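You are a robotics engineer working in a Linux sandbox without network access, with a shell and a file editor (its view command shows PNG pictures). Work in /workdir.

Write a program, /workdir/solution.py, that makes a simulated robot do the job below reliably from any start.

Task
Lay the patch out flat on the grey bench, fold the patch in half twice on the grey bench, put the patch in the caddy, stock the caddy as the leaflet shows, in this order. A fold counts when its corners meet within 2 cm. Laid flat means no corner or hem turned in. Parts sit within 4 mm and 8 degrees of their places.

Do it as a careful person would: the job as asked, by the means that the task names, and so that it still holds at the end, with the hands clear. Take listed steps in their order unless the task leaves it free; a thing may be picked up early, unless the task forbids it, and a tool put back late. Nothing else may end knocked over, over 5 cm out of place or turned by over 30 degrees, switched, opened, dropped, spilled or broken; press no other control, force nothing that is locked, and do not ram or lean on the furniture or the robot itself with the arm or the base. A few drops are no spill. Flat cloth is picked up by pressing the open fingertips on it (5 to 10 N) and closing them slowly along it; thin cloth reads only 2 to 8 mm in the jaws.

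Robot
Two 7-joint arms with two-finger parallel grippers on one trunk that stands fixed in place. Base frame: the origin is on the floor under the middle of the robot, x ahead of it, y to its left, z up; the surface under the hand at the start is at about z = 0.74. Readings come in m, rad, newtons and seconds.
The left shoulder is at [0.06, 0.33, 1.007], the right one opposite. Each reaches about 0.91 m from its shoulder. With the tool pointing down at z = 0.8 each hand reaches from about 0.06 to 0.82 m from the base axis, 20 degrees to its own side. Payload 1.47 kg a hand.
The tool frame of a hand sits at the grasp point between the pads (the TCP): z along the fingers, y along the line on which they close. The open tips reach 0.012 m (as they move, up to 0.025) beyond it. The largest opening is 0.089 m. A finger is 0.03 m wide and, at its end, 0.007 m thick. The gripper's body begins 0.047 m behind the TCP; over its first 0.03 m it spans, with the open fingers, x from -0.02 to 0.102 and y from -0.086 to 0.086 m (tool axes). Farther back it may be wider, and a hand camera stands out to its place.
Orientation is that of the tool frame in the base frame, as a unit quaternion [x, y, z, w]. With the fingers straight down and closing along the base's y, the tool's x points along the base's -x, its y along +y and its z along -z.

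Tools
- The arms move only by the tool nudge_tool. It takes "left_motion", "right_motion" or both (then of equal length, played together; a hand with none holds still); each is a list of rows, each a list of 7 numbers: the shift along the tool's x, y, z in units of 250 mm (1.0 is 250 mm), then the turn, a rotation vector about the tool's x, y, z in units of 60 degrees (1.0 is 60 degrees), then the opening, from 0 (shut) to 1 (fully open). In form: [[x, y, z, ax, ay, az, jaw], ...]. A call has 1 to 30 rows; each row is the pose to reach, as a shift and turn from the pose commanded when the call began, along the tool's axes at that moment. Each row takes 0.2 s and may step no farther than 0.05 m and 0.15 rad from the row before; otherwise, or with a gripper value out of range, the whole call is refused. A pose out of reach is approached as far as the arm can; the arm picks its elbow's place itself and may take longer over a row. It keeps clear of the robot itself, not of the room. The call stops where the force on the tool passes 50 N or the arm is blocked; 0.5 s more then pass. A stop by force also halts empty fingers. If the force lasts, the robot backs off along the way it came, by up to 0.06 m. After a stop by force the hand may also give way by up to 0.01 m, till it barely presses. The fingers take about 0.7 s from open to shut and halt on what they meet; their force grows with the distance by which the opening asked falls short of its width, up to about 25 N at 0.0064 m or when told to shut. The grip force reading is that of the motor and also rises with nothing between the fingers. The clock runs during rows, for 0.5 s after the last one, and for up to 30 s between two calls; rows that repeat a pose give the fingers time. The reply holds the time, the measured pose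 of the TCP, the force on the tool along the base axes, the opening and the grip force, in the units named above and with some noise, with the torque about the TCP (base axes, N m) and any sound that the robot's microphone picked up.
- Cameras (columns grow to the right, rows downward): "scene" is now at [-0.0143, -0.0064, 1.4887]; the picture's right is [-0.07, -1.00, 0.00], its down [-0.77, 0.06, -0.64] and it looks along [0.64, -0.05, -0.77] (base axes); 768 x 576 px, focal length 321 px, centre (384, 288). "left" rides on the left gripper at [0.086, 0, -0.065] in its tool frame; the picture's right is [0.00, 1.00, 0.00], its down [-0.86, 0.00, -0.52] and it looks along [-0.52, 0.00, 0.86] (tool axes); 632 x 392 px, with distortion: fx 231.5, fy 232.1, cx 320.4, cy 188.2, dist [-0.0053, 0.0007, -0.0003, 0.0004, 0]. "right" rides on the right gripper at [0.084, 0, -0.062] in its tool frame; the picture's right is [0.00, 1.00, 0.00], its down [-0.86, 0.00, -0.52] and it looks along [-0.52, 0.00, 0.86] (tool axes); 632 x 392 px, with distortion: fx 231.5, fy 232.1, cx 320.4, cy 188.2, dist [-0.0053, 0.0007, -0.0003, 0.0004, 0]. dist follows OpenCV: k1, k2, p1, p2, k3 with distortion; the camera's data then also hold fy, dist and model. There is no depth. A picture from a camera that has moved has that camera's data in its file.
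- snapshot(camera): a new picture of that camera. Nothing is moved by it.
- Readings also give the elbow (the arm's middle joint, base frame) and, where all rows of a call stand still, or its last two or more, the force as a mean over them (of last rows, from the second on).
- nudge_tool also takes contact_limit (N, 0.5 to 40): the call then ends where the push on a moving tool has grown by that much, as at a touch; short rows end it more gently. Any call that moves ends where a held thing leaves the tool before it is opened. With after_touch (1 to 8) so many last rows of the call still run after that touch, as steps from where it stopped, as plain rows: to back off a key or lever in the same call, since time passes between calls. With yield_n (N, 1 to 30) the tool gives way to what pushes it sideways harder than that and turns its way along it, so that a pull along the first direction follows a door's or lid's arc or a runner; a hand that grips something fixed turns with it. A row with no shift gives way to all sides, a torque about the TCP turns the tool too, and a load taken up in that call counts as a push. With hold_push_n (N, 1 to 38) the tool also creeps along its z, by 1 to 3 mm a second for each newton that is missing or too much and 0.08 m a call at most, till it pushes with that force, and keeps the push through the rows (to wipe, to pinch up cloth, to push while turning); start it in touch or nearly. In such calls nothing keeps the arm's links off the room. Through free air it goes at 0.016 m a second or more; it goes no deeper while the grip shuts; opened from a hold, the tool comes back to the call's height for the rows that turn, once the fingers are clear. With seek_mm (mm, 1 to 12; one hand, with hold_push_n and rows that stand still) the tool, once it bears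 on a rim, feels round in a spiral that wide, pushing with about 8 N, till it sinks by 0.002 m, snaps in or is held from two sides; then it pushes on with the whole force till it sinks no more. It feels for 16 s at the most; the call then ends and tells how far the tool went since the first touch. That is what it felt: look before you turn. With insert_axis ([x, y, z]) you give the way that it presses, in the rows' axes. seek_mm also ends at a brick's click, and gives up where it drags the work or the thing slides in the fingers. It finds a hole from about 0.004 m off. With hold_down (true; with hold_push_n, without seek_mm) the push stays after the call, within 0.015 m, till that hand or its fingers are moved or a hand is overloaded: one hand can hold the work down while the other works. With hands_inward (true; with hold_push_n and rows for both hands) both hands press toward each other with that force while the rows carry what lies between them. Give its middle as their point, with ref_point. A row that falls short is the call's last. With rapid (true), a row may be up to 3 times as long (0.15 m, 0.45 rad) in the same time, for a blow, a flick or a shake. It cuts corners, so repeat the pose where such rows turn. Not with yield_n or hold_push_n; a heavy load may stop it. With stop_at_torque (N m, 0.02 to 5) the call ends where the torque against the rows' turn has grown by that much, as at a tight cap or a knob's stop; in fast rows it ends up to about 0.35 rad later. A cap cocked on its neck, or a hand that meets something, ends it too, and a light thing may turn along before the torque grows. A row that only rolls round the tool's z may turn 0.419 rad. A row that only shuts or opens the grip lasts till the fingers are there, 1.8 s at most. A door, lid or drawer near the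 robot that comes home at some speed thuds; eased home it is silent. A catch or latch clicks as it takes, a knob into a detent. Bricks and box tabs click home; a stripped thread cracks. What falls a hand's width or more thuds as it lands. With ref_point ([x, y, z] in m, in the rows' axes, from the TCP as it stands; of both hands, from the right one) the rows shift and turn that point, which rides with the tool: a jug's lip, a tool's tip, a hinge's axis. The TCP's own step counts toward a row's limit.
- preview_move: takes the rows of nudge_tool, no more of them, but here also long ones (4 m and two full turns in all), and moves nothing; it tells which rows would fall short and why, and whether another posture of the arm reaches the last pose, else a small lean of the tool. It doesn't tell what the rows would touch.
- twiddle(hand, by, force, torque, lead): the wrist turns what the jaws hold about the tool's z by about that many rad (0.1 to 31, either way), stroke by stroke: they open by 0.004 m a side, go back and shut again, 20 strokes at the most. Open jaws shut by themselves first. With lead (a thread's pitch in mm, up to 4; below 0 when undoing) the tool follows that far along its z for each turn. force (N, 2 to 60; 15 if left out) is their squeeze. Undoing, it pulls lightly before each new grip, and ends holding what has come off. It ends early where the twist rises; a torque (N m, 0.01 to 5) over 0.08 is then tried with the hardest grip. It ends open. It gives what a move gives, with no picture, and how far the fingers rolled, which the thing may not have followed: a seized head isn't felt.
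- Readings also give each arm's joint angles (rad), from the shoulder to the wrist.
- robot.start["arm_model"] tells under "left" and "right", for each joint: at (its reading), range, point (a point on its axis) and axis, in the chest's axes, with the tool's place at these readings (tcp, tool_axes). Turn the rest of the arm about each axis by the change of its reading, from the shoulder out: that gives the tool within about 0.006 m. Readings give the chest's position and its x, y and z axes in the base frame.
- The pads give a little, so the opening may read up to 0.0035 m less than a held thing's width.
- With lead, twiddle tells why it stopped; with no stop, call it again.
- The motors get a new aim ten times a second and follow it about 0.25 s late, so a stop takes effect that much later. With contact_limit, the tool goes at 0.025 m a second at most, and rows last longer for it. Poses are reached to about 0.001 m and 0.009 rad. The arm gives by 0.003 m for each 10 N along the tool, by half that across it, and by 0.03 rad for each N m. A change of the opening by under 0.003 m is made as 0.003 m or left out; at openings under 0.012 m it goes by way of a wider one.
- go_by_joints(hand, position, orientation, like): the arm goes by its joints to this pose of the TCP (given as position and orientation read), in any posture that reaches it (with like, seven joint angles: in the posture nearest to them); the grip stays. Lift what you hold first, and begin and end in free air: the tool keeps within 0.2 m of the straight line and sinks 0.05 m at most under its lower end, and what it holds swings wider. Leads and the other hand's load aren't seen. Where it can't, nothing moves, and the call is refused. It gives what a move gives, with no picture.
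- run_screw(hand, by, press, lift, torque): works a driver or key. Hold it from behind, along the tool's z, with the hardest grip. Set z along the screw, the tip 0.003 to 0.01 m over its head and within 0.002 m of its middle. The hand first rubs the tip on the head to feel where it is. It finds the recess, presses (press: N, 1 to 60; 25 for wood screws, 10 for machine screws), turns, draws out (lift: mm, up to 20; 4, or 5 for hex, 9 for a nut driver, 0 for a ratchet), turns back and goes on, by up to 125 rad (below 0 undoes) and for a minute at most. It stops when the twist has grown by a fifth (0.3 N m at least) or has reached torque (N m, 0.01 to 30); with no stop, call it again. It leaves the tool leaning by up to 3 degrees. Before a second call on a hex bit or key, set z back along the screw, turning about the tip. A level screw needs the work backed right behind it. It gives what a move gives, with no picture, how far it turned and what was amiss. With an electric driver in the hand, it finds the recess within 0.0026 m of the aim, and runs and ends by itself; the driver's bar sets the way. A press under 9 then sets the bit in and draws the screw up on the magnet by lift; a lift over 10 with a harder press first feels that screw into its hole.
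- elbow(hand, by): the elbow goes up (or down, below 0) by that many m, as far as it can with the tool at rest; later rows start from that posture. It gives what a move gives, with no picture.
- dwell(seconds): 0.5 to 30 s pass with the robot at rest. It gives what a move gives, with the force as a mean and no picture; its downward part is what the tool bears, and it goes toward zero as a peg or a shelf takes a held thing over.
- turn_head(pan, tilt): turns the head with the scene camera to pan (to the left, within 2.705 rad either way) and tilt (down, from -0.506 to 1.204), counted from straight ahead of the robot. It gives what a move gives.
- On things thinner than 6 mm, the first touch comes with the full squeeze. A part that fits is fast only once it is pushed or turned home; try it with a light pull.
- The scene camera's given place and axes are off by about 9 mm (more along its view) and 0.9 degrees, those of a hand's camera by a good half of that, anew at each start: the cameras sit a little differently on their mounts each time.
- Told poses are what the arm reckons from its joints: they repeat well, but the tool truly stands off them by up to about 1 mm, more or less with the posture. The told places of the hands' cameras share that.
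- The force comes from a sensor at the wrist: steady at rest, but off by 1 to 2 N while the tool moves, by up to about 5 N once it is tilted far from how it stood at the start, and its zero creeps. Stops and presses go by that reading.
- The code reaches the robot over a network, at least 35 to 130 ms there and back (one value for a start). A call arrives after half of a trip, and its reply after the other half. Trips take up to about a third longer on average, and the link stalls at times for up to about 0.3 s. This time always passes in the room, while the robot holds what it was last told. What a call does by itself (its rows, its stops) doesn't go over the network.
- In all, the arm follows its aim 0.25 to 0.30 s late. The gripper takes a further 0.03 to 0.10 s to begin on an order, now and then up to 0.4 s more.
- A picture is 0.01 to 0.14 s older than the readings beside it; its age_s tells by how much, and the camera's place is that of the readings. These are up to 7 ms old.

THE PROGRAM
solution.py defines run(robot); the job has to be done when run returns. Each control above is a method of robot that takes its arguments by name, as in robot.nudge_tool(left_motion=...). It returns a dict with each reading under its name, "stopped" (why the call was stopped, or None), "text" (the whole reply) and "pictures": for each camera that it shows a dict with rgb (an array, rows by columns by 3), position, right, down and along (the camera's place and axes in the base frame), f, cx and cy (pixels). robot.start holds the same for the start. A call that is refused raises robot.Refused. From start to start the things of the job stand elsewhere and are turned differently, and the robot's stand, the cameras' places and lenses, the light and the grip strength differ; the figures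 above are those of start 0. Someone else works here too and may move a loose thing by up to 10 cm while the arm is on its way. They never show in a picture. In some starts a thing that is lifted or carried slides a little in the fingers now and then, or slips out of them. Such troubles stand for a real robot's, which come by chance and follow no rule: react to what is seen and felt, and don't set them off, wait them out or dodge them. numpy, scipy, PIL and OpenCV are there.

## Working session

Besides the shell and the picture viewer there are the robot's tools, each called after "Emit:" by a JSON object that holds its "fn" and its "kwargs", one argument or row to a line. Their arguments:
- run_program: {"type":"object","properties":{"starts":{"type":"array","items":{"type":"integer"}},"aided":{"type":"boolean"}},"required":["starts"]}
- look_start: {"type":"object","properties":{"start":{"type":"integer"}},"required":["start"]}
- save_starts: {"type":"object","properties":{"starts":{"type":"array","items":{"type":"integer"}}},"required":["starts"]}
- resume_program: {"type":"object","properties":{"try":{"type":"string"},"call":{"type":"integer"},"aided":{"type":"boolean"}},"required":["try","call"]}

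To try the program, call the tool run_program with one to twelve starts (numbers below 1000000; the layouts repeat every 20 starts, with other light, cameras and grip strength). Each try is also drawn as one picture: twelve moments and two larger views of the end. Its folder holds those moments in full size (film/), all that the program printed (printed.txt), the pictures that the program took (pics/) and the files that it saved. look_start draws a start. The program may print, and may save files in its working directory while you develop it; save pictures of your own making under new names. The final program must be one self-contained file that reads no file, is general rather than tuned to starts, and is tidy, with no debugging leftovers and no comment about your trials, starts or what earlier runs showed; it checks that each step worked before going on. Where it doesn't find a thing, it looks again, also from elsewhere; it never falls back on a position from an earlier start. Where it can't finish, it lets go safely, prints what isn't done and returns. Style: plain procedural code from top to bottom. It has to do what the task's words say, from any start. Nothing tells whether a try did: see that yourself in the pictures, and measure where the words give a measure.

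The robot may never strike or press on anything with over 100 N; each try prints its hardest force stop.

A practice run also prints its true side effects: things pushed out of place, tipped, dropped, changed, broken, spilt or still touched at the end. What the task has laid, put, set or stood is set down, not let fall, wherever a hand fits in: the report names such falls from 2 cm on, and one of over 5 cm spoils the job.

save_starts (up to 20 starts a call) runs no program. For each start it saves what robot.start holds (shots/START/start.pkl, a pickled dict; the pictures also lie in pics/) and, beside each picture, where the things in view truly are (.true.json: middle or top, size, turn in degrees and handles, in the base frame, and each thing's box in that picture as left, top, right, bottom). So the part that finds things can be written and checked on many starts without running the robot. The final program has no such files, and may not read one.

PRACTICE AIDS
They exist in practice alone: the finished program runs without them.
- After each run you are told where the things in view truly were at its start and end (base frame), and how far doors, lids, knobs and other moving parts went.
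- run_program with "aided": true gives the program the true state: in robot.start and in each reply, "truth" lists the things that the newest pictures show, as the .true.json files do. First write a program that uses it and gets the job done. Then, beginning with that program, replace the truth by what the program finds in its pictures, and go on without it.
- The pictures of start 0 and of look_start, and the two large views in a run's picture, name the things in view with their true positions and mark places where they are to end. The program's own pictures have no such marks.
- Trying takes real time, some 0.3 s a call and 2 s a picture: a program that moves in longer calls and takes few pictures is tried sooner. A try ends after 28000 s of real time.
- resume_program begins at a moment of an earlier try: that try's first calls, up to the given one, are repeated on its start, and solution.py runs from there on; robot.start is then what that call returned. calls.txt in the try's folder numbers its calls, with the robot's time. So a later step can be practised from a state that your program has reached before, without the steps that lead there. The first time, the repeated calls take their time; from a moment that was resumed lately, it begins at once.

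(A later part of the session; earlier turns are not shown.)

```bash
cd /workdir; cat dev/core.py dev/calib.py dev/cloth.py
```

```text
import numpy as np
import cv2
from scipy import ndimage, optimize, sparse
from scipy.spatial.transform import Rotation

SHOULDER = {"left": np.array([0.06, 0.33]), "right": np.array([0.06, -0.33])}
JAW_MAX = 0.0887
SHOULDER_Z = 1.007
state = {"reading": None, "pose": {}, "bench_z": 0.74, "obstacles": [], "mistaken": [], "held_x": 0.0, "surveys": 0,
         "mount": {"left": np.zeros(6), "right": np.zeros(6), "scene": np.zeros(6)}}


def unit(degrees):
    return np.array([np.cos(np.radians(degrees)), np.sin(np.radians(degrees))])


def bearing(v):
    return np.degrees(np.arctan2(v[1], v[0]))


def wrap(degrees, period=360.0):
    return (degrees + period / 2) % period - period / 2


def pose(xy, z, heading, jaw, lean=(0.0, 0.0)):
    """A hand's pose: TCP, heading of the camera side, lean of the fingers (degrees), opening (m)."""
    return np.array([xy[0], xy[1], z, heading, lean[0], lean[1], jaw], float)


def rotation(p):
    tip = Rotation.from_rotvec([p[5], -p[4], 0.0], degrees=True)
    return tip * Rotation.from_euler("xz", [180.0, p[3]], degrees=True)


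def azimuth(hand, xy):
    return bearing(np.asarray(xy[:2]) - SHOULDER[hand])


def measured(hand):
    """The pose that the hand reads, with the opening that it was last told."""
    reading, told = state["reading"], state["pose"][hand]
    turn = Rotation.from_quat(reading[hand + "_orientation"])
    z = turn.apply([0, 0, 1.0])
    lean = np.degrees(np.arccos(np.clip(-z[2], -1, 1))) * z[:2] / max(np.hypot(z[0], z[1]), 1e-9)
    x = (Rotation.from_rotvec([-lean[1], lean[0], 0.0], degrees=True) * turn).apply([1.0, 0, 0])
    return np.array([*reading[hand + "_position"], told[3] + wrap(bearing(x) - told[3]), *lean, told[6]])


def begin(robot):
    """Notes how the hands stand at the start. The last joint tells how far each has turned round."""
    state["reading"] = robot.start
    state['truth'] = robot.start.get('truth')  #D
    for hand, sign in (("left", -1), ("right", 1)):
        place, roll = robot.start[hand + "_position"], np.degrees(robot.start[hand + "_joint angles"][6])
        state["pose"][hand] = pose(place, 0, azimuth(hand, place) - sign * roll, robot.start[hand + "_gripper_width"])
        if robot.start[hand + '_grip_force'] > 10: state['pose'][hand][6] = 0.0  #D
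        state["pose"][hand] = measured(hand)


def changed(p, **new):
    q = p.copy()
    places = {"xy": slice(0, 2), "z": 2, "heading": 3, "lean": slice(4, 6), "jaw": 6}
    for name, value in new.items():
        q[places[name]] = value
    return q


def rows_for(hand, poses):
    here = measured(hand)
    back = rotation(here).inv()
    return [[*(back.apply(p[:3] - here[:3]) / 0.25), *((back * rotation(p)).as_rotvec(degrees=True) / 60),
             float(np.clip(p[6] / JAW_MAX, 0, 1))] for p in poses]


def move(robot, paths, step=0.045, turn=0.135, **options):
    """Takes one hand or both through their lists of poses. True if they got there."""
    paths = {hand: [measured(hand)] + list(path) for hand, path in paths.items()}
    fine = {hand: [] for hand in paths}
    for k in range(1, len(next(iter(paths.values())))):
        count = 1
        for path in paths.values():
            d = path[k] - path[k - 1]
            angle = np.radians(np.hypot(d[4], d[5]) + abs(d[3]))
            count = max(count, int(np.ceil(max(np.linalg.norm(d[:3]) / step, angle / turn))))
        for hand, path in paths.items():
            fine[hand] += [path[k - 1] + (path[k] - path[k - 1]) * (i + 1) / count for i in range(count)]
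    total = len(next(iter(fine.values())))
    for first in range(0, total, 30):
        rows = {hand + "_motion": rows_for(hand, poses[first:first + 30]) for hand, poses in fine.items()}
        state["reading"] = robot.nudge_tool(**rows, **options)
        for hand, poses in fine.items():
            state["pose"][hand] = poses[first:first + 30][-1]
        trace(paths); cap()  #D
        if state["reading"]["stopped"] or "out of reach" in state["reading"]["text"]:
            return False
    return True


def tips_beyond_tcp(jaw):
    return np.sqrt(0.0547 ** 2 - (jaw / 2 - 0.0085) ** 2) - 0.0295


def easy_joints(hand, p):
    """Joint angles near to those that hold a pose with the elbow up and the wrist's turn in mid range."""
    sign, az = -1 if hand == "left" else 1, azimuth(hand, p)
    return [sign * float(np.radians(az)), -0.1, 0.0, 1.95, 0.0, 1.3, -sign * float(np.radians(p[3] - az))]


def settle_posture(robot, hand, p):
    """Goes by the joints to a pose, in the easy posture."""
    try:
        state["reading"] = robot.go_by_joints(hand=hand, position=p[:3].tolist(), orientation=rotation(p).as_quat().tolist(),
                                              like=easy_joints(hand, p))
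        state["pose"][hand] = changed(p, jaw=state["pose"][hand][6])
        trace([hand])  #D
    except robot.Refused:
        log('REFUSED', hand)  #D
        move(robot, {hand: [p]})


def tidy_posture(robot, hand):
    """Brings the elbow back up where it has swung far to a side."""
    p, joints = state["pose"][hand], state["reading"][hand + "_joint angles"]
    if abs(joints[0] - easy_joints(hand, p)[0]) > 0.6 or abs(joints[2]) > 0.6:
        settle_posture(robot, hand, p)


def project(cam, points):
    d = np.asarray(points, float) - cam["position"]
    depth = np.maximum(d @ cam["along"], 1e-3)
    x, y = d @ cam["right"] / depth, d @ cam["down"] / depth
    if "dist" in cam:
        k1, k2, p1, p2, _ = cam["dist"]
        r2 = np.minimum(x * x + y * y, 4.0)
        gain = 1 + k1 * r2 + k2 * r2 * r2
        x, y = (x * gain + 2 * p1 * x * y + p2 * (r2 + 2 * x * x), y * gain + 2 * p2 * x * y + p1 * (r2 + 2 * y * y))
    return np.stack([cam["cx"] + cam["f"] * x, cam["cy"] + cam.get("fy", cam["f"]) * y], -1)


def plan_view(cam, origin, shape, pitch, z, image=None):
    """The picture as seen on the level plane z: rows run along the base's x, columns along its y."""
    x, y = np.meshgrid(origin[0] + pitch * np.arange(shape[0]), origin[1] + pitch * np.arange(shape[1]), indexing="ij")
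    uv = project(cam, np.stack([x, y, np.full(x.shape, z)], -1)).astype(np.float32)
    return cv2.remap(cam["rgb"] if image is None else image, uv[..., 0], uv[..., 1], cv2.INTER_LINEAR)


def snapshot(robot, camera):
    reply = robot.snapshot(camera=camera)
    state["truth"] = reply.get("truth")  #D
    return remounted(reply["pictures"][camera], state["mount"][camera])


def wrist_span(hand, p):
    """How far the wrist stands from the shoulder at this pose."""
    z = rotation(p).apply([0, 0, 1.0])
    v = p[:3] - 0.247 * z - [*SHOULDER[hand], SHOULDER_Z]
    return np.hypot(v @ z, np.linalg.norm(np.cross(v, z)) - 0.076)


def brushes_parts(p):
    """Whether the gripper's body would touch the top of a part that stands on the bench."""
    for place, radius, top in state["obstacles"]:
        x, y, z = rotation(p).inv().apply([*place, state["bench_z"] + top] - p[:3])
        if -0.03 - radius < x < 0.11 + radius and abs(y) < 0.09 + radius and z < -0.04:
            return True
    return False


def tips_at(hand, xy, height, heading, jaw, lean=(0.0, 0.0), level=False):
    """The pose with the fingertips over xy, so high above the bench. The hand leans as far as its reach and the parts
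    ask; with level, only in the way that keeps both tips equally high."""
    out, best = unit(heading if level else azimuth(hand, xy)), None
    most = 16 if height < 0.1 else 36
    for extra in sorted(range(-60, 62, 2), key=abs):
        p = pose(xy, state["bench_z"] + height, heading, jaw, np.asarray(lean) + extra * out)
        x, y, z = rotation(p).as_matrix().T
        p[:3] -= tips_beyond_tcp(jaw) * z
        p[2] += 0.015 * abs(x[2]) + (jaw / 2 + 0.007) * abs(y[2])
        cramped = 0.27 - np.linalg.norm((p[:3] - 0.247 * z)[:2] - SHOULDER[hand])
        fault = 10 * max(wrist_span(hand, p) - 0.632, 0) + max(cramped, 0) + 0.05 * brushes_parts(p) + (-x[2] > np.sin(np.radians(most)))
        if best is None or fault < best[0] - 0.002:
            best = fault, p
        if fault == 0:
            break
    return best[1]


def look(robot, hand, p):
    """Takes the hand to a pose, lets it come to rest and takes a picture."""
    move(robot, {hand: [p, p, p]})
    return snapshot(robot, hand)


def rays(cam, uv):
    """Unit rays through pixels, in the camera's own axes (right, down, along)."""
    matrix = np.array([[cam["f"], 0, cam["cx"]], [0, cam.get("fy", cam["f"]), cam["cy"]], [0, 0, 1.0]])
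    xy = cv2.undistortPoints(np.asarray(uv, float).reshape(-1, 1, 2), matrix, np.asarray(cam.get("dist", np.zeros(5)), float))
    v = np.column_stack([xy.reshape(-1, 2), np.ones(len(xy))])
    return v / np.linalg.norm(v, axis=1, keepdims=True)


def axes(cam):
    return np.array([cam["right"], cam["down"], cam["along"]])


def on_level(cam, uv, z):
    """Where the rays through pixels meet the level z."""
    directions = rays(cam, uv) @ axes(cam)
    return cam["position"][:2] + directions[:, :2] * (z - cam["position"][2]) / directions[:, 2:]


def remounted(cam, error):
    """The camera's data with the error of its mount (shift and turn, in its own axes) taken out."""
    right, down, along = Rotation.from_rotvec(error[3:]).as_matrix().T @ axes(cam)
    return dict(cam, position=cam["position"] + error[:3] @ axes(cam), right=right, down=down, along=along)


def meeting_points(places, directions, track, count):
    """For each track, the point nearest to all of its rays."""
    across = np.eye(3) - directions[:, :, None] * directions[:, None, :]
    lhs, rhs = np.tile(1e-9 * np.eye(3), (count, 1, 1)), np.zeros((count, 3))
    np.add.at(lhs, track, across)
    np.add.at(rhs, track, np.einsum("nij,nj->ni", across, places))
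    return np.linalg.solve(lhs, rhs[..., None])[..., 0]


def mount_error(cams):
    """Finds how a hand camera sits off its told mount: the rays to a feature from all views must meet."""
    sift, view, ray, looks = cv2.SIFT_create(1500, contrastThreshold=0.012, enable_precise_upscale=True), [], [], []
    for k, cam in enumerate(cams):
        points, look = sift.detectAndCompute(cv2.cvtColor(cam["rgb"], cv2.COLOR_RGB2GRAY), None)
        small = [n for n, p in enumerate(points) if p.size < 10]
        view += [k] * len(small)
        ray.append(rays(cam, [points[n].pt for n in small]))
        looks.append(np.sqrt(look[small] / look[small].sum(1, keepdims=True)))
    view, ray, first = np.array(view), np.vstack(ray), np.cumsum([0] + [len(look) for look in looks])
    pairs = np.array([(first[i] + a.queryIdx, first[j] + a.trainIdx) for i in range(len(cams)) for j in range(i)
                      for a, b in cv2.BFMatcher().knnMatch(looks[i], looks[j], k=2) if a.distance < 0.82 * b.distance])

    def misses(error, seen, track):
        views = [remounted(cam, error) for cam in cams]
        places = np.array([v["position"] for v in views])[view[seen]]
        directions = np.einsum("nk,nkl->nl", ray[seen], np.array([axes(v) for v in views])[view[seen]])
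        reach = meeting_points(places, directions, track, track.max() + 1)[track] - places
        depth = np.maximum(np.sum(reach * directions, 1), 1e-3)
        return cams[0]["f"] * (reach / depth[:, None] - directions), depth

    def worst(error, seen, track):
        miss, depth = misses(error, seen, track)
        size = np.where((depth > 0.12) & (depth < 2.5), np.linalg.norm(miss, axis=1), np.inf)
        return ndimage.maximum(size, track, track)

    error, prior = np.zeros(6), np.array([0.005] * 3 + [0.008] * 3)
    for gate, scale in ((8.0, 1.0), (2.0, 0.4), (0.9, 0.2), (0.7, 0.2)):
        good = pairs[worst(error, pairs.ravel(), np.arange(pairs.size) // 2)[::2] < gate]
        graph = sparse.coo_matrix((np.ones(len(good)), good.T), (len(view), len(view)))
        seen = np.unique(good)
        track = np.unique(sparse.csgraph.connected_components(graph, directed=False)[1][seen], return_inverse=True)[1]
        fits = worst(error, seen, track) < 2 * gate
        seen, track = seen[fits], np.unique(track[fits], return_inverse=True)[1]
        fit = optimize.least_squares(lambda e: np.r_[misses(e, seen, track)[0].ravel(), 0.1 * e / prior], error,
                                     x_scale=prior, loss="cauchy", f_scale=scale, max_nfev=30)
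        error = fit.x
    log('mount', np.round(1000*error,1), len(seen), np.round(250*np.sqrt(np.diag(np.linalg.inv(fit.jac.T@fit.jac))),2))  #D
    return error


SIDE = 0.32
PITCH = 0.001


def tones(rgb):
    """Each pixel against the bench's grey: the logs of green over red, of green over blue and of the brightness."""
    logs = np.log(cv2.GaussianBlur(rgb, (0, 0), 0.7).astype(np.float32) + 4)
    a, b = logs[..., 1] - logs[..., 0], logs[..., 1] - logs[..., 2]
    grey = (np.abs(a) < 0.3) & (np.abs(b) < 0.3) & (rgb[..., 1] > 65)
    return [tone - np.median(tone[grey]) for tone in (a, b, logs[..., 1])]


def cloth_pixels(rgb):
    a, b, _ = tones(rgb)
    green = ndimage.binary_opening((a > 0.03) & (a + b > 0.26) & (b > 0.1) & (rgb[..., 1] > 18), iterations=1)
    labels, count = ndimage.label(green)
    if not count:
        return green
    blob = labels == 1 + np.argmax(np.bincount(labels.ravel())[1:])
    return ndimage.binary_fill_holes(blob | ndimage.binary_closing(blob, iterations=3))


def hidden_pixels(cam):
    """The rim of a hand camera's picture and the part that the open fingers cover."""
    hidden = np.ones(cam["rgb"].shape[:2], np.uint8)
    clear = [(3, 3), (628, 3), (628, 330), (520, 330), (440, 222), (385, 222), (385, 335), (255, 335), (255, 222),
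             (200, 222), (120, 330), (3, 330)]
    return cv2.fillPoly(hidden, [np.array(clear)], 0).astype(bool)


def outline_of(cam, z):
    """The patch's outline on the level z, anticlockwise, and whether the picture shows all of it."""
    pixels = cloth_pixels(cam["rgb"])
    if pixels.sum() < 400:
        return None, False
    origin = on_level(cam, np.argwhere(pixels).mean(0)[::-1], z)[0] - 0.4
    plan = plan_view(cam, origin, (800, 800), PITCH, z, cv2.GaussianBlur(pixels.astype(np.float32), (0, 0), 0.7)) > 0.5
    contours = cv2.findContours(plan.astype(np.uint8), cv2.RETR_EXTERNAL, cv2.CHAIN_APPROX_NONE)[0]
    if not contours:
        return None, False
    outline = origin + PITCH * max(contours, key=cv2.contourArea)[:, 0, ::-1]
    if cv2.contourArea(outline.astype(np.float32), True) < 0:
        outline = outline[::-1]
    return outline, not (pixels & hidden_pixels(cam)).any()


def area_of(outline):
    return cv2.contourArea(outline.astype(np.float32))


def middle_of(outline):
    m = cv2.moments((outline * 1000).astype(np.float32))
    return np.array([m["m10"], m["m01"]]) / m["m00"] / 1000


def inside(outline, xy):
    """How far a point lies inside the outline (below 0: outside)."""
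    return cv2.pointPolygonTest(outline.astype(np.float32), (float(xy[0]), float(xy[1])), True)


def box_of(outline):
    """Corners (anticlockwise) of the smallest rectangle round the outline."""
    box = cv2.boxPoints(cv2.minAreaRect((outline * 1000).astype(np.float32))).astype(float) / 1000
    return box if cv2.contourArea(box.astype(np.float32), True) > 0 else box[::-1]


def sides_of(polygon):
    return np.linalg.norm(np.roll(polygon, -1, 0) - polygon, axis=1)


def corners_of(outline):
    """The four points of the outline that reach farthest into the corners of its box."""
    box = box_of(outline)
    ways = [unit(bearing(box[k] - box[k - 1])) + unit(bearing(box[k] - box[(k + 1) % 4])) for k in range(4)]
    return np.array([outline[outline @ way > (outline @ way).max() - 0.001].mean(0) for way in ways])


def hem_corners(outline):
    """Where straight lines through the four sides of the outline meet (anticlockwise)."""
    box, lines = box_of(outline), []
    for a, b in zip(box, np.roll(box, -1, 0)):
        along = (outline - a) @ (b - a) / np.sum((b - a) ** 2)
        side = outline[(np.abs(along - 0.5) < 0.36) & ((outline - a) @ unit(bearing(b - a) + 90) < 0.05)]
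        if len(side) < 10:
            return box
        dx, dy, x, y = cv2.fitLine((1000 * side).astype(np.float32), cv2.DIST_HUBER, 0, 0.01, 0.001).ravel()
        lines.append([-dy, dx, (dx * y - dy * x) / 1000])
    lines = np.array(lines, float)
    return np.array([np.linalg.solve(lines[[k - 1, k], :2], lines[[k - 1, k], 2]) for k in range(4)])


def near_corners(outline):
    """The outline's right and left corner on the robot's side."""
    return np.array([outline[outline @ way < (outline @ way).min() + 0.001].mean(0) for way in (unit(45), unit(-45))])


def ordered_corners(outline):
    """The near right, far right, far left and near left corner."""
    corners = hem_corners(outline)
    return np.roll(corners, -np.argmin(corners @ unit(45)), 0)


def middle_line(outline, towards):
    """The two ends of the line that halves the outline and runs most nearly that way."""
    corners = hem_corners(outline)
    middles = (corners + np.roll(corners, 1, 0)) / 2
    k = np.argmax([unit(bearing(middles[n - 2] - middles[n])) @ unit(towards) for n in range(4)])
    centre, line = middles.mean(0), bearing(middles[k - 2] - middles[k])
    along = (outline[np.abs((outline - centre) @ unit(line + 90)) < 0.025] - centre) @ unit(line)
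    return centre + np.median(along[along < 0]) * unit(line), centre + np.median(along[along > 0]) * unit(line)


def see_patch(robot, near, height=0.5):
    """Looks down on the patch with the left hand, again from elsewhere till all of it is in view."""
    near = np.array(near, float)
    for attempt in range(4):
        xy = [max(near[0] - 0.21 * height, 0.24), near[1]]
        cam = look(robot, "left", pose(xy, state["bench_z"] + height - 0.093, 0, JAW_MAX, (22, 0)))
        outline, whole = outline_of(cam, state["bench_z"] + 0.003)
        if whole:
            keep('see', cam)  #D
            tidy_posture(robot, "left")
            return outline
        if outline is not None:
            near = (outline.min(0) + outline.max(0)) / 2 - [0.02, 0]
        height = min(height + 0.05, 0.58)
    return outline
```

```bash
cd /workdir; cat dev/hands.py
```

```text
def width(hand):
    return state["reading"][hand + "_gripper_width"]


def holds(hand):
    return width(hand) > 0.0008


def both_hold():
    return holds("left") and holds("right")


def tips_of(hand):
    p = measured(hand)
    return p[:3] + tips_beyond_tcp(p[6]) * rotation(p).apply([0, 0, 1.0])


def span_now():
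    return np.linalg.norm((tips_of("left") - tips_of("right"))[:2])


def middle_now():
    return (tips_of("left") + tips_of("right"))[:2] / 2


def line_now():
    return 90 + wrap(bearing(tips_of("left") - tips_of("right")) - 90)


def slide_fingers(robot, hand, start, end, shift=(0.0, 0.0), force=7):
    """Moves the fingers slowly from one opening to another while they press on the cloth."""
    p, count = measured(hand), max(2, int(abs(end - start) / 0.006))
    rows = [changed(p, jaw=jaw, xy=p[:2] + np.multiply(shift, k / count), heading=p[3] + 0.3 * (k % 2))
            for k, jaw in enumerate(np.linspace(start, end, count + 1))][1:]
    move(robot, {hand: rows + rows[-1:] * 3}, hold_push_n=force)


def hover(robot, grasps, low=False, lean=0):
    """Brings the open fingers to just above the cloth. A grasp: place, heading, opening, shift while shutting."""
    for heights, step in (((0.04, 0.04) if low else (0.17, 0.08), 0.045), ((0.028, 0.008), 0.025)):
        if not move(robot, {hand: [tips_at(hand, xy, height, heading, jaw, lean * unit(heading), height < 0.1) for height in heights]
                            for hand, (xy, heading, jaw, _) in grasps.items()}, step=step):
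            return False
    return True


def gather(robot, hand, jaw, shift=(0.0, 0.0), force=7):
    """Presses the open fingertips on the cloth and closes them along it."""
    move(robot, {hand: [measured(hand)] * 3}, hold_push_n=force - 1)
    slide_fingers(robot, hand, jaw, 0.0, shift, force)


def lift_off(robot, hands):
    move(robot, {hand: [changed(measured(hand), z=measured(hand)[2] + 0.025)] for hand in hands})
    return all(holds(hand) for hand in hands)


def pinch(robot, grasps, widenings=(0.0, 0.016)):
    """Pinches the cloth up with each hand. A hand that comes up empty takes more of it."""
    hands = list(grasps)
    for wider in widenings:
        takes = {hand: (grasps[hand][0] + grasps[hand][3] * wider / grasps[hand][2], grasps[hand][1], grasps[hand][2] + wider,
                        grasps[hand][3] * (1 + wider / grasps[hand][2])) for hand in hands}
        if not hover(robot, takes, low=wider > 0):
            return False
        for hand, (_, _, jaw, shift) in takes.items():
            gather(robot, hand, jaw, shift)
        if lift_off(robot, hands):
            return all(holds(hand) for hand in grasps)
        hands = [hand for hand in hands if not holds(hand)]
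    return False


def let_go(robot, hands, jaw=0.045):
    move(robot, {hand: [changed(measured(hand), jaw=jaw)] for hand in hands})
    move(robot, {hand: [tips_at(hand, tips_of(hand)[:2], max(0.17, tips_of(hand)[2] - state["bench_z"]), measured(hand)[3], jaw)]
                 for hand in hands})


def park(robot, hand):
    y, heading = (state["limit"] - 0.27, 45) if hand == "right" else (state["limit"] + 0.5, 0)
    move(robot, {hand: [pose([state["front"] + 0.1, y], 1.06, heading, 0.06)]})
    tidy_posture(robot, hand)


def carry(robot, stations, step=0.045, lean=(0.0, 0.0), **options):
    """Takes both hands along, as they stand to each other. A station: the middle between them, the height,
    the bearing from the right hand to the left and the span."""
    line, paths, fine = line_now(), {}, []
    here = np.array([*middle_now(), (tips_of("left") + tips_of("right"))[2] / 2 - state["bench_z"], line, span_now()])
    for xy, height, turn, span in stations:
        there = np.array([*xy, height, turn, span])
        fine += list(np.linspace(here, there, 2 + int(abs(turn - here[3]) / 25))[1:])
        here = there
    for hand, side in (("left", 0.5), ("right", -0.5)):
        heading = measured(hand)[3] - line
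        paths[hand] = [tips_at(hand, [x, y] + side * span * unit(turn), height, heading + turn, 0, lean) for x, y, height, turn, span in fine]
    return move(robot, paths, step=step, **options) and both_hold()


def stretch(robot, height, most):
    """Draws the hands apart till the cloth between them is taut, and gives the span that leaves it just slack."""
    carry(robot, [(middle_now(), height, line_now(), span_now() + most)], step=0.01, contact_limit=2)
    log('STRETCH', span_now())  #D
    return span_now() - 0.006


def vertices_of(outline):
    hull = cv2.convexHull(outline.astype(np.float32))
    points = cv2.approxPolyDP(hull, 0.009, True)[:, 0].astype(float)
    return points if cv2.contourArea(points.astype(np.float32), True) > 0 else points[::-1]


def corner_angle(outline, vertex, reach=0.06):
    """The angle that the outline makes at a vertex, between points so far from it."""
    k = np.argmin(np.linalg.norm(outline - vertex, axis=1))
    arms = []
    for ring in (np.roll(outline, -k, 0), np.roll(outline, -k - 1, 0)[::-1]):
        far = np.linalg.norm(ring - vertex, axis=1)
        arms.append(ring[np.argmax(far > reach)] - ring[np.argmax(far > 0.2 * reach)])
    return abs(wrap(bearing(arms[0]) - bearing(arms[1])))


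def apex_of(outline):
    """The square corner of a patch that lies folded to a triangle, else None."""
    size, points = cv2.minEnclosingTriangle((1000 * outline[:, None]).astype(np.float32))
    points = points[:, 0].astype(float) / 1000
    if area_of(outline) > 0.85 * size / 1e6 and 0.4 < area_of(outline) / SIDE ** 2 < 0.54:
        return outline[np.argmin(np.linalg.norm(outline - points[np.argmax(sides_of(points)) - 1], axis=1))]
    return None


def hang_and_trail(robot, outline, turn, jaw, apex):
    """Lifts the patch by an outstanding corner and trails it down on the bench. Where it lies folded, it is lifted by a
    small pinch well inside the apex at which the layers lie open, which takes the upper layer alone."""
    middle, points, state["held_x"] = middle_of(outline), vertices_of(outline), 0.0
    merits = [np.linalg.norm(point - middle) + 0.2 * (point - middle) @ unit(turn) - max(corner_angle(outline, point, 0.04) - 92, 0) / 400
              for point in points]
    tip = points[np.argmax(merits)] if apex is None else apex
    inward = unit(bearing(outline[np.abs(np.linalg.norm(outline - tip, axis=1) - 0.05) < 0.004].mean(0) - tip))
    jaw, depth = (jaw + 0.008, 0.012) if apex is None else (jaw + 0.002, 0.032)
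    log('APEX', apex)  #D
    xy = tip + (jaw / 2 + depth) * inward
    heading = azimuth("left", xy) + wrap(bearing(inward) + 90 - azimuth("left", xy), 180)
    held = pinch(robot, {"left": (xy, heading, jaw, inward * jaw / 2)})
    log('GATHER hang', width('left'))  #D
    if held:
        tail, way = np.array([state["front"] + 0.33, state["limit"] + 0.07]), unit(132)
        over = np.maximum(middle, [state["front"] + 0.1, state["limit"] + 0.08])
        held = (move(robot, {"left": [tips_at("left", over, 0.25, heading, 0), tips_at("left", over, 0.47, heading, 0),
                                      tips_at("left", tail, 0.47, heading, 0)]}) and
                move(robot, {"left": [tips_at("left", tail + way * ahead, height, heading, 0) for ahead, height
                                      in ((-0.01, 0.43), (0.04, 0.36), (0.25, 0.16), (0.43, 0.01))]}, step=0.035))
    let_go(robot, ["left"], jaw)
    return held


def grasp_near(outline, vertex, along, inward, jaw):
    """Where to pinch along an edge, as near to its end as both fingers find cloth under them."""
    depths = np.arange(-0.012, 0.06, 0.002)
    for gap in np.arange(0.009, 0.06, 0.003):
        under = [depths[[inside(outline, vertex + a * along + d * inward) > 0 for d in depths]]
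                 for a in (gap - 0.002, gap + jaw + 0.002)]
        if min(len(run) for run in under) >= 6:
            depth = max(run[0] for run in under) + 0.011
            if min(run[-1] for run in under) >= depth - 0.004:
                return vertex + (gap + jaw / 2) * along + depth * inward
    return None


def room_from_parts(xy):
    return min((np.linalg.norm(xy - place) for place, _, _ in state["obstacles"]), default=1.0)


def turned(v, degrees):
    return np.linalg.norm(v) * unit(bearing(v) + degrees)


def edge_grasps(outline, right, left, inward, jaw):
    """How the hands take the two ends of an edge, and what that costs in lean and twist; None if they can't."""
    line = 90 + wrap(bearing(left - right) - 90)
    left_xy = grasp_near(outline, left, -unit(line), inward, jaw)
    if not -20 < line < 195 or left_xy is None:
        return None
    for swing in np.sign(azimuth("right", right) - line + 90) * np.array([0, 15, 30, 45]):
        heading = line - 90 + swing
        right_xy = grasp_near(outline, right, unit(line + swing), turned(inward, swing), jaw)
        if right_xy is None or np.linalg.norm(left_xy - right_xy) < 0.19 or room_from_parts(right_xy) < 0.06:
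            continue
        p = tips_at("right", right_xy, 0.05, heading, jaw, level=True)
        if np.hypot(*p[4:6]) <= 36 and wrist_span("right", p) < 0.635:
            grasps = {"right": (right_xy, heading, jaw, unit(line + swing) * jaw / 2), "left": (left_xy, line - 90, jaw, -unit(line) * jaw / 2)}
            return grasps, np.hypot(*p[4:6]) / 15 + abs(swing) / 20 + abs(line - 90) / 120
    return None


def best_edge(outline, jaw):
    """The edge of the outline that is most like a whole hem, among those that the two hands can take."""
    points, best = vertices_of(outline), None
    for k, skip in np.ndindex(len(points), 3):
        a, b = points[k], points[(k + skip + 1) % len(points)]
        length, along, inward = np.linalg.norm(b - a), unit(bearing(b - a)), unit(bearing(b - a) + 90)
        depths = (outline - a) @ inward
        if not 0.24 < length < 0.48 or depths.min() < -0.035:
            continue
        tenth = np.floor(10 * (outline - a) @ along / length)
        wavy = np.std([0, 0] + [depths[tenth == n].min() for n in range(10)])
        angles = np.array([corner_angle(outline, a), corner_angle(outline, b)])
        unlike = min(abs(length - SIDE) / 0.015, 3 + abs(length - SIDE) / 0.04) + np.abs(angles - 90).sum() / 20 + wavy / 0.002
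        just_held = max(abs(a[0] - state["held_x"]), abs(b[0] - state["held_x"])) < 0.1
        for right, left, away in ((a, b, True), (b, a, depths.max() < 0.21)):
            found = edge_grasps(outline, right, left, inward, jaw)
            if found is None:
                continue
            cost = unlike + found[1] + 8 * just_held + (0 if away else 10 if area_of(outline) > 0.8 * SIDE ** 2 else 0.5)
            log('  edge', np.round(right, 3), np.round(left, 3), 'len %.3f' % length, angles.round(), 'wavy %.4f' % wavy, away, 'cost %.1f' % cost, 'unlike %.1f' % unlike)  #D
            if best is None or cost < best["cost"]:
                best = dict(cost=cost, inward=inward, hem=depths.max() > 0.21, away=away, jaw=jaw, grasps=found[0])
    return best


def smooth_out(robot, hand, jaw, outward):
    """Sets a pinch down and opens it along the bench, so that the outer finger draws the pleat out."""
    p = measured(hand)
    across = unit(p[3] + 90)
    move(robot, {hand: [p] * 3}, hold_push_n=4)
    slide_fingers(robot, hand, 0.0, jaw, across * np.sign(across @ outward) * jaw / 2, 5)


def set_down(robot):
    """Lowers what a hand still holds onto the free part of the bench and lets go."""
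    for hand, other in (("left", "right"), ("right", "left")):
        if holds(hand) and state["pose"][hand][6] == 0 and tips_of(hand)[2] > state["bench_z"] + 0.06:
            let_go(robot, [other])
            park(robot, other)
            heading, xy = measured(hand)[3], work_middle() - [0, 0.05 if hand == "right" else 0]
            move(robot, {hand: [tips_at(hand, tips_of(hand)[:2], 0.45, heading, 0), tips_at(hand, xy, 0.45, heading, 0),
                                tips_at(hand, xy + [-0.08, 0.05], 0.03, heading, 0)]})
            let_go(robot, [hand])


def lay_by_edge(robot, edge):
    """Lifts the patch by the two ends of an edge and draws it down on the bench with the same face up. Drawn away
    from the robot, it runs over the bench's front edge, which combs out the hem that trails."""
    front, held = state["front"], pinch(robot, edge["grasps"])
    if edge["away"]:
        track = [(-0.03, 0.4), (-0.03, 0.23), (0.1, 0.17), (0.22, 0.05), (0.3, 0.025), (0.345, 0.006)]
    else:
        track = [(0.42, 0.38), (0.42, 0.35), (0.38, 0.31), (0.23, 0.155), (0.09, 0.035), (0.05, 0.006)]
    y = state["limit"] + (0.05 if edge["hem"] else 0.09)
    if held:
        span = span_now()
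        over = np.maximum(middle_now() + 0.08 * edge["inward"], [front + 0.05, y + 0.02 + span / 2 * np.sin(np.radians(line_now()))])
        held = carry(robot, [(over, 0.2, line_now(), span), (over, 0.38, line_now(), span),
                             ([front + track[0][0], y + span / 2 + 0.02], track[0][1], 90, span)])
    if held:
        span, state["held_x"] = stretch(robot, track[0][1], 0.11), front + track[-1][0]
        held = carry(robot, [([front + ahead, y + span / 2], height, 90, span) for ahead, height in track[1:]], step=0.035)
    if held and edge["hem"]:
        for hand, outward in (("right", unit(-90)), ("left", unit(90))):
            smooth_out(robot, hand, edge["jaw"] + 0.01, outward)
    set_down(robot)
    let_go(robot, ["left", "right"], edge["jaw"] + 0.01)
    park(robot, "right")
    return held


def corner_gaps(outline):
    """For each corner of the outline's box, the way from it to the nearest point of the outline."""
    return np.array([outline[np.argmin(np.linalg.norm(outline - corner, axis=1))] - corner for corner in box_of(outline)])


def lies_flat(outline, slack, share=0.965):
    corners, box = corners_of(outline), box_of(outline)
    log('FLAT?', 'area %.4f' % area_of(outline), np.round(sides_of(corners), 3), np.round(np.linalg.norm(corner_gaps(outline), axis=1), 3), np.round(1000*np.array(tp('own_corners'))[:,2]-740), tp('lies_open'), np.round(sides_of(np.array(tp('own_corners'))), 3))  #D
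    return area_of(outline) > share * SIDE ** 2 and np.linalg.norm(corner_gaps(outline), axis=1).max() < slack


def wipe_corners(robot, outline):
    """At each corner one finger holds the patch down while the other wipes outward, which lays down what stands up."""
    box = box_of(outline)
    for k, gap in enumerate(corner_gaps(outline)):
        inward = unit(bearing(gap + 0.03 * unit(bearing(box[k - 2] - box[k]))))
        stroke = np.clip(2 * np.linalg.norm(gap) + 0.028, 0.05, 0.078)
        xy = box[k] + (stroke + 0.014) * inward
        heading = azimuth("left", xy) + wrap(bearing(inward) + 90 - azimuth("left", xy), 180)
        if hover(robot, {"left": (xy, heading, 0.0, None)}):
            move(robot, {"left": [measured("left")] * 3}, hold_push_n=5)
            slide_fingers(robot, "left", 0.0, stroke, -inward * stroke / 2, 5)
        let_go(robot, ["left"], stroke)


def work_middle():
    return np.array([state["front"] + 0.2, state["limit"] + 0.18])


def astray(outline):
    """Whether the patch is out of sight or lies among the parts."""
    return outline is None or middle_of(outline)[1] < state["limit"] - 0.08


def lay_flat(robot, outline, folded):
    """Shakes out and lays down the patch, each time by the best hem in sight, till it lies flat. Gives its last outline."""
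    best, stale, jaw = 0.0, 2, 0.036
    for attempt in range(26):
        if not astray(outline) and lies_flat(outline, 0.045, 0.92):
            log('WIPE')  #D
            wipe_corners(robot, outline)
            outline = see_patch(robot, work_middle())
        if astray(outline) or lies_flat(outline, np.clip(0.008 + 0.0005 * attempt, 0.013, 0.018)):
            break
        outline[:, 0] = np.maximum(outline[:, 0], state["front"])
        edge = best_edge(outline, jaw) if stale < (6 if area_of(outline) > 0.8 * SIDE ** 2 else 2) else None
        log('ACTION', attempt, 'edge' if edge else 'hang', edge and edge['hem'], jaw)  #D
        apex = near_corners(outline)[0] if folded and area_of(outline) > 0.92 * np.prod(sides_of(box_of(outline))[:2]) else apex_of(outline)
        held = lay_by_edge(robot, edge) if edge else hang_and_trail(robot, outline, 20 + 130 * attempt, jaw, apex)
        folded = folded and not held
        jaw = 0.036 if held else min(jaw + 0.01, 0.066)
        outline = see_patch(robot, work_middle())
        if not held:
            stale += 0.7
        elif outline is not None:
            stale = 0 if not edge or area_of(outline) > 1.06 * best else stale + 1
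            best = area_of(outline) if not edge else max(best, area_of(outline))
    return outline
```

```bash
cd /workdir; cat dev/survey.py
```

```text
PLAN_ORIGIN, PLAN_SHAPE, PLAN_PITCH = np.array([0.1, -0.85]), (480, 800), 0.002
CADDY_SIZE, TRAY_SIZE, TRAY_MIDDLE = (0.2994, 0.266), (0.22, 0.25), (-0.032, 0.0)
RACK_TOP, RACK_LINE = 0.024, 0.1136
REST = {"left": pose([0.35, 0.55], 1.06, 0, JAW_MAX), "right": pose([0.33, -0.42], 1.05, 20, JAW_MAX)}

# In the leaflet's order. rim, cap: radius and depth of the round top; mark: the height of the telling colour; least:
# the share of the views that must show it; cover: the share of its top that must show its colour once it sits;
# seat: the place along the rack, from the caddy's middle; socket: the width of a round hole there.
PARTS = {
    "eyelet tin": dict(width=0.033, height=0.041, rim=0.0168, cap=0.002, mark=0.012, least=0.08, cover=0.4, seat=0.1096, socket=0.0355),
    "needle case": dict(width=0.022, height=0.062, rim=0.0105, cap=0.02, mark=0.061, least=0.55, cover=0.3, seat=0.0725, socket=0.0215),
    "twine spool": dict(width=0.027, height=0.056, rim=0.0136, cap=0.003, mark=0.02, least=0.1, cover=0.4, seat=0.0381, socket=0.0295),
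    "beeswax block": dict(width=0.028, height=0.042, rim=None, cap=0.0, mark=0.041, least=0.25, cover=0.4, seat=0.0041, socket=None),
    "pole splint": dict(width=0.016, height=0.066, rim=0.0055, cap=0.0, mark=0.066, least=0.4, cover=0.07, seat=-0.0254, socket=0.0177),
    "seam sealer bottle": dict(width=0.024, height=0.07, rim=0.0071, cap=0.013, mark=0.069, least=0.2, cover=0.15, seat=-0.0565, socket=0.0257),
    "patch tape roll": dict(width=0.044, height=0.03, rim=0.0125, cap=0.0, mark=0.029, least=0.15, cover=0.25, seat=-0.1026, socket=None),
}


def coloured(cam, name):
    """The pixels that have the telling colour of a thing."""
    if "tones" not in cam:
        cam["tones"] = tones(cam["rgb"])
    a, b, light = cam["tones"]
    return {
        "bench": lambda: (np.abs(a) < 0.045) & (np.abs(b) < 0.07) & (light > -0.5) & (light < 0.25),
        "metal": lambda: (np.abs(a) < 0.12) & (np.abs(b) < 0.18),
        "bright": lambda: (np.abs(a) < 0.1) & (np.abs(b) < 0.15) & (cv2.morphologyEx(light, cv2.MORPH_TOPHAT, np.ones((27, 27))) > 0.2),
        "patch": lambda: (a > 0.03) & (a < 0.25) & (a + b > 0.26),
        "caddy": lambda: (a < -0.12) & (a > -0.4) & (b > 0.2) & (b < 0.65),
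        "eyelet tin": lambda: (a > 0.15) & (b < -0.25),
        "needle case": lambda: (a < -0.25) & (a + b < 0.04) & (b > 0.12) & (b < 0.48) & (a > -0.6),
        "twine spool": lambda: (a < -0.7) & (b < 0.4),
        "beeswax block": lambda: (a > -0.36) & (b > 0.68),
        "pole splint": lambda: (np.abs(a) < 0.2) & (a + b < 0.25) & (cv2.morphologyEx(light, cv2.MORPH_BLACKHAT, np.ones((17, 17))) > 0.45),
        "seam sealer bottle": lambda: (a > 0.3) & (b > 0.15),
        "patch tape roll": lambda: (a < -0.42) & (b > 0.44) & (a + b > 0),
    }[name]()


def votes(cams, names, height):
    """For each cell of the plan on a level, how many views show one of these colours there, and how many see the cell."""
    count = np.zeros((*PLAN_SHAPE, 2), np.float32)
    for cam in cams:
        seen = ~hidden_pixels(cam)
        layers = np.dstack([seen & np.any([coloured(cam, name) for name in names], 0), seen]).astype(np.float32)
        count += plan_view(cam, PLAN_ORIGIN, PLAN_SHAPE, PLAN_PITCH, state["bench_z"] + height, layers)
    return count[..., 0], count[..., 1]


def share(cams, names, height):
    shown, seen = votes(cams, names, height)
    return shown / np.maximum(seen, min(len(cams), 3))


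def largest_blob(cells):
    labels, count = ndimage.label(cells)
    return labels == 1 + np.argmax(np.bincount(labels.ravel(), minlength=2)[1:])


def circle(radius, height, depth=0.0, centre=(0.0, 0.0), count=36):
    """Points of an edge: place, normal, height, and how much lower the outline runs where that side faces the camera."""
    return np.array([[*(centre + radius * unit(way)), *unit(way), height, depth] for way in np.arange(count) * 360 / count])


def rectangle(size, height, depth=0.0, centre=(0.0, 0.0), count=9):
    return np.array([[*(centre + np.array(size) / 2 * (unit(way) + t * unit(way + 90))), *unit(way), height, depth]
                     for way in (0, 90, 180, 270) for t in np.linspace(-0.85, 0.85, count)])


def contrast(cams, edges, level, places):
    """How clearly the views show the edges of a thing that stands on a level, for each of the places (x, y, turn)."""
    spin, total, count = np.exp(1j * np.radians(places[:, 2:])), 0.0, 0.0
    points, normals = edges[:, :2] @ [1, 1j] * spin + places[:, :2] @ [[1], [1j]], edges[:, 2:4] @ [1, 1j] * spin
    for cam in cams:
        if "smooth" not in cam:
            smooth = cv2.GaussianBlur(cam["rgb"].astype(np.float32), (0, 0), 0.6)
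            cam["smooth"] = np.dstack([smooth / np.median(smooth), ~hidden_pixels(cam)]).astype(np.float32)
        facing = ((cam["position"][:2] @ [1, 1j] - points) / normals).real > 0
        z = state["bench_z"] + level + edges[:, 4] - facing * edges[:, 5]
        pixel = np.hypot(np.abs(points - cam["position"][:2] @ [1, 1j]), cam["position"][2] - z) / cam["f"]
        sides = []
        for side in (points - pixel * normals, points + pixel * normals):
            uv = project(cam, np.dstack([side.real, side.imag, z])).astype(np.float32)
            sides.append(cv2.remap(cam["smooth"], uv[..., 0], uv[..., 1], cv2.INTER_CUBIC))
        seen, step = sides[0][..., 3] * sides[1][..., 3] > 0.9, np.linalg.norm((sides[0] - sides[1])[..., :3], axis=2)
        total, count = total + np.sum(seen * step / (step + 0.3), 1), count + np.sum(seen, 1)
    return total / np.maximum(count, 0.6 * len(edges))


def fit_edges(cams, edges, level, guess, reach, swing=0.0):
    """The place near a guess at which the edges show best, and how well they do."""
    best, steps = np.array(guess, float), max(4, int(reach / 0.0012))
    for _ in range(4):
        shifts = np.linspace(-reach, reach, 2 * steps + 1)
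        places = best + np.stack(np.meshgrid(shifts, shifts, np.unique(np.linspace(-swing, swing, 9))), -1).reshape(-1, 3)
        scores = contrast(cams, edges, level, places)
        best, reach, swing, steps = places[np.argmax(scores)], 1.2 * reach / steps, 0.3 * swing, 3
    return best, scores.max()


def top_edges(name):
    part = PARTS[name]
    return circle(part["rim"], part["height"], part["cap"]) if part["rim"] else rectangle((0.0275, 0.0195), part["height"])


def mean_round(cams, images, xy, height, reach):
    """The mean of one image for each view, round a point."""
    return np.mean([plan_view(cam, xy - reach, (9, 9), reach / 4, state["bench_z"] + height, image.astype(np.float32))
                    for cam, image in zip(cams, images)])


def standing_on(cams, name, free, level):
    """The places on a level where a part may stand, each with how well its colour and its edges show."""
    part, found = PARTS[name], []
    shown = ndimage.gaussian_filter(share(cams, [name], level + part["mark"]), 0.25 * part["width"] / PLAN_PITCH) * free
    peaks = np.argwhere((shown == ndimage.maximum_filter(shown, 15)) & (shown > part["least"]))
    for cell in sorted(peaks, key=lambda cell: -shown[tuple(cell)])[:12]:
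        guess, reach = [*(PLAN_ORIGIN + PLAN_PITCH * cell), 0], 0.45 * part["width"] + 0.2 * (part["height"] - part["mark"])
        place, clear = fit_edges(cams, top_edges(name), level, guess, reach, 0 if part["rim"] else 80)
        found.append(dict(place=place, level=level, lying=False, across=part["width"], edges=top_edges(name), shown=shown[tuple(cell)], clear=clear))
    return found


def top_sign(cam, name):
    """An image of what a part has more of at its top than at its foot."""
    telling = coloured(cam, name)
    return {"eyelet tin": ~telling, "seam sealer bottle": telling}.get(name, telling * (cam["tones"][2] + 3))


def lying_on(cams, name, free, level):
    """The same for a part that lies on its side. Its turn is the bearing from its foot to its top."""
    part, found = PARTS[name], []
    grid, signs = PLAN_PITCH * np.moveaxis(np.indices((41, 41)) - 20, 0, -1), [top_sign(cam, name) for cam in cams]
    for across, top in [(part["width"], part["width"] / 2)] if part["rim"] else [(0.028, 0.02), (0.02, 0.028)]:
        colours = {"pole splint": ["bright"], "seam sealer bottle": ["bright", name]}.get(name, [name])
        shown = share(cams, colours, level + top + 0.004)
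        bars = [(np.abs(grid @ unit(turn)) < part["height"] / 2) & (np.abs(grid @ unit(turn + 90)) < across / 2) for turn in range(0, 180, 15)]
        shown = np.array([cv2.filter2D(shown, -1, bar / bar.sum()) * free for bar in bars])
        for _ in range(3):
            if shown.max() < 0.2:
                break
            k, row, column = np.unravel_index(np.argmax(shown), shown.shape)
            edges = rectangle((part["height"], across), top)
            place, clear = fit_edges(cams, edges, level, [*(PLAN_ORIGIN + PLAN_PITCH * np.array([row, column])), 15 * k], 0.008, 15)
            ends = [mean_round(cams, signs, place[:2] + way * 0.4 * part["height"] * unit(place[2]), level + 1.4 * top, 0.006) for way in (1, -1)]
            place[2] += 180 * (ends[0] < ends[1])
            found.append(dict(place=place, level=level, lying=True, across=across, edges=edges, shown=shown.max(), clear=clear))
            shown[:, max(row - 12, 0):row + 13, max(column - 12, 0):column + 13] = 0
    return found


def footprint(name, found):
    """Points along the middle of a part, on the plan."""
    if not found["lying"]:
        return [found["place"][:2]]
    return found["place"][:2] + np.outer([-0.5, 0, 0.5], (PARTS[name]["height"] - found["across"] / 2) * unit(found["place"][2]))


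def likeliest(found, least):
    return max((f for f in found if f["clear"] > least), key=lambda f: min(f["shown"], 0.5) * f["clear"] ** 3, default=None)


def find_parts(cams, names):
    """Finds the loose parts: first those that stand plainly on the bench, then those that fell over or into the caddy."""
    cells, parts = plan_places(), {}
    along, across = ((cells - state["caddy"][:2]) @ unit(state["caddy"][2] + way) for way in (0, 90))
    bench = (np.abs(along) > 0.152) | (np.abs(across) > 0.135)
    tray, rack = ~bench & (along < 0.075), ~bench & (along > 0.075)
    ahead, aside = np.moveaxis(cells - [state["front"], state["left"]], -1, 0)
    free = (ahead > 0) & (ahead < 0.5) & (aside < 0) & (aside > -1.24) & (np.linalg.norm(cells - SHOULDER["right"], axis=2) < 0.74)
    for place in [seat_of(name) for name in set(PARTS) - set(names)] + state["mistaken"]:
        free &= np.linalg.norm(cells - place, axis=2) > 0.024
    for fallen in (False, True):
        for name in sorted(set(names) - set(parts), key=lambda name: (name == "pole splint", name == "needle case", name)):
            if fallen:
                best = likeliest([found for search in (standing_on, lying_on) for level, where in
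                                  ((0, bench), (0.006, ~bench), (0.016, tray), (RACK_TOP, rack))
                                  for found in search(cams, name, free & where, level)], 0.4)
            else:
                best = likeliest(standing_on(cams, name, free & bench, 0), 0.55)
            if best:
                parts[name] = best
                for point in footprint(name, best):
                    free &= np.linalg.norm(cells - point, axis=2) > best["across"] / 2 + 0.007
    return parts


def plan_places():
    return PLAN_ORIGIN + PLAN_PITCH * np.moveaxis(np.indices(PLAN_SHAPE), 0, -1)


def find_bench(cams):
    """Notes the bench's front and left edge, and the ground that the leaflet covers."""
    cells = plan_places()
    x, y = np.moveaxis(cells, -1, 0)
    bench = largest_blob(ndimage.binary_opening(share(cams, ["bench", "patch"], 0) > 0.6, iterations=4))
    guess = np.median(x[np.argmax(bench[:, bench.any(0)], 0), 0])
    edge = np.array([[0, along, 1, 0, 0, 0] for along in np.linspace(0.0, 0.4, 60)])
    state["front"], state["left"] = fit_edges(cams, edge, 0, [guess, 0, 0], 0.006)[0][0] + 0.0045, y[bench].max()
    blocked = (np.abs(x - state["front"] - 0.48) < 0.11) & (np.abs(state["left"] - y - 0.7) < 0.4)
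    blocked = ndimage.binary_opening(blocked & (votes(cams, ["bench", "patch"], 0)[0] < 0.5), iterations=6)
    state["leaflet"] = cells[::5, ::5][blocked[::5, ::5]]


def seat_edges(name):
    part, centre = PARTS[name], (RACK_LINE, PARTS[name]["seat"])
    if name == "patch tape roll":
        return circle(0.011, 0.044, 0.0, centre, 24)
    return circle(part["socket"] / 2, RACK_TOP, 0, centre, 24) if part["rim"] else rectangle((0.03, 0.022), RACK_TOP, 0, centre, 6)


def caddy_edges(empty):
    """The caddy's outline, its tray's and the seats of the parts that are not in it yet."""
    walls = [rectangle(CADDY_SIZE, RACK_TOP, RACK_TOP, count=15), rectangle(TRAY_SIZE, RACK_TOP, 0, TRAY_MIDDLE, 12)]
    return np.vstack(walls + [seat_edges(name) for name in empty])


def find_caddy(cams, names):
    wood = ndimage.binary_closing(share(cams, ["caddy"], RACK_TOP) > 0.7, iterations=3)
    wood = ndimage.binary_opening(ndimage.binary_fill_holes(wood), iterations=8)
    box = box_of(plan_places()[largest_blob(wood)])
    return fit_edges(cams, caddy_edges(names), 0, [*box.mean(0), wrap(bearing(box[1] - box[0]), 90)], 0.01, 2)


def tour(robot, hand):
    """Pictures of the bench from several sides, and from other places in each survey."""
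    stops = {"left": [((0.32, 0.28), 1.1, -20, 30), ((0.5, 0.3), 1.04, -80, 30), ((0.45, 0.1), 1.05, -150, 15),
                      ((0.32, -0.05), 1.0, -30, 35), ((0.4, 0.0), 1.07, 60, 10), ((0.45, 0.12), 0.98, 0, 40)],
             "right": [((0.08, -0.9), 1.08, 0, 25), ((0.16, -0.87), 1.02, 80, 25), ((0.2, -0.82), 1.04, 150, 15),
                       ((0.12, -0.68), 1.0, 20, 15), ((0.14, -0.67), 1.04, -70, 20), ((0.06, -0.72), 0.96, 0, 40)]}[hand]
    origin = np.array([state["front"], state["left"]]) if hand == "right" else np.zeros(2)
    origin += 0.03 * min(state["surveys"], 1) * unit(110 * state["surveys"] - 70)
    return [look(robot, hand, pose(origin + xy, z, heading, JAW_MAX, lean * unit(heading))) for xy, z, heading, lean in stops]


def rest(robot, hand):
    """Raises a hand and takes it aside."""
    if measured(hand)[2] < 1.0:
        move(robot, {hand: [changed(measured(hand), z=1.0)]})
    settle_posture(robot, hand, REST[hand])


def look_round(robot, calibrate=False):
    """Pictures of the whole bench from both hands. The first time, they also calibrate the hands' cameras."""
    cams = []
    rest(robot, "right")
    settle_posture(robot, "left", pose([0.35, 0.25], 1.08, 0, JAW_MAX))
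    for hand in ("left", "right"):
        views = tour(robot, hand)
        for cam in views: keep('cal' + hand[0].upper() if calibrate else 'lost', cam); watch()  #D
        if calibrate:
            state["mount"][hand] = mount_error(views)
            views = [remounted(cam, state["mount"][hand]) for cam in views]
        cams += views
        if calibrate:
            find_bench(cams)
        rest(robot, hand)
    return cams


def survey(robot, names, calibrate=False):
    """Notes where the caddy and these loose parts stand. Gives the pictures."""
    cams = look_round(robot, calibrate)
    state["caddy"] = find_caddy(cams, names)[0]
    state["parts"] = find_parts(cams, names)
    state["surveys"] += 1
    log('SURVEY', state['front'], state['caddy'].round(4), *[(k[:6], v['place'].round(3).tolist(), v['level'], v['lying']) for k, v in state['parts'].items()])  #D
    return cams


def note_free_bench():
    """Notes the parts as obstacles, and from where on to the left the bench is free."""
    state["obstacles"] = [(found["place"][:2], PARTS[name]["width"] / 2, PARTS[name]["height"]) for name, found in state["parts"].items()]
    ends = [place[1] + (0.07 if top > 0.06 else 0.055) for place, _, top in state["obstacles"]]
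    limit = max(ends + [state["leaflet"][:, 1].max(initial=0) + 0.05, 0.0])
    state["limit"] = max(limit, min(limit + 0.02, 0.08))
```

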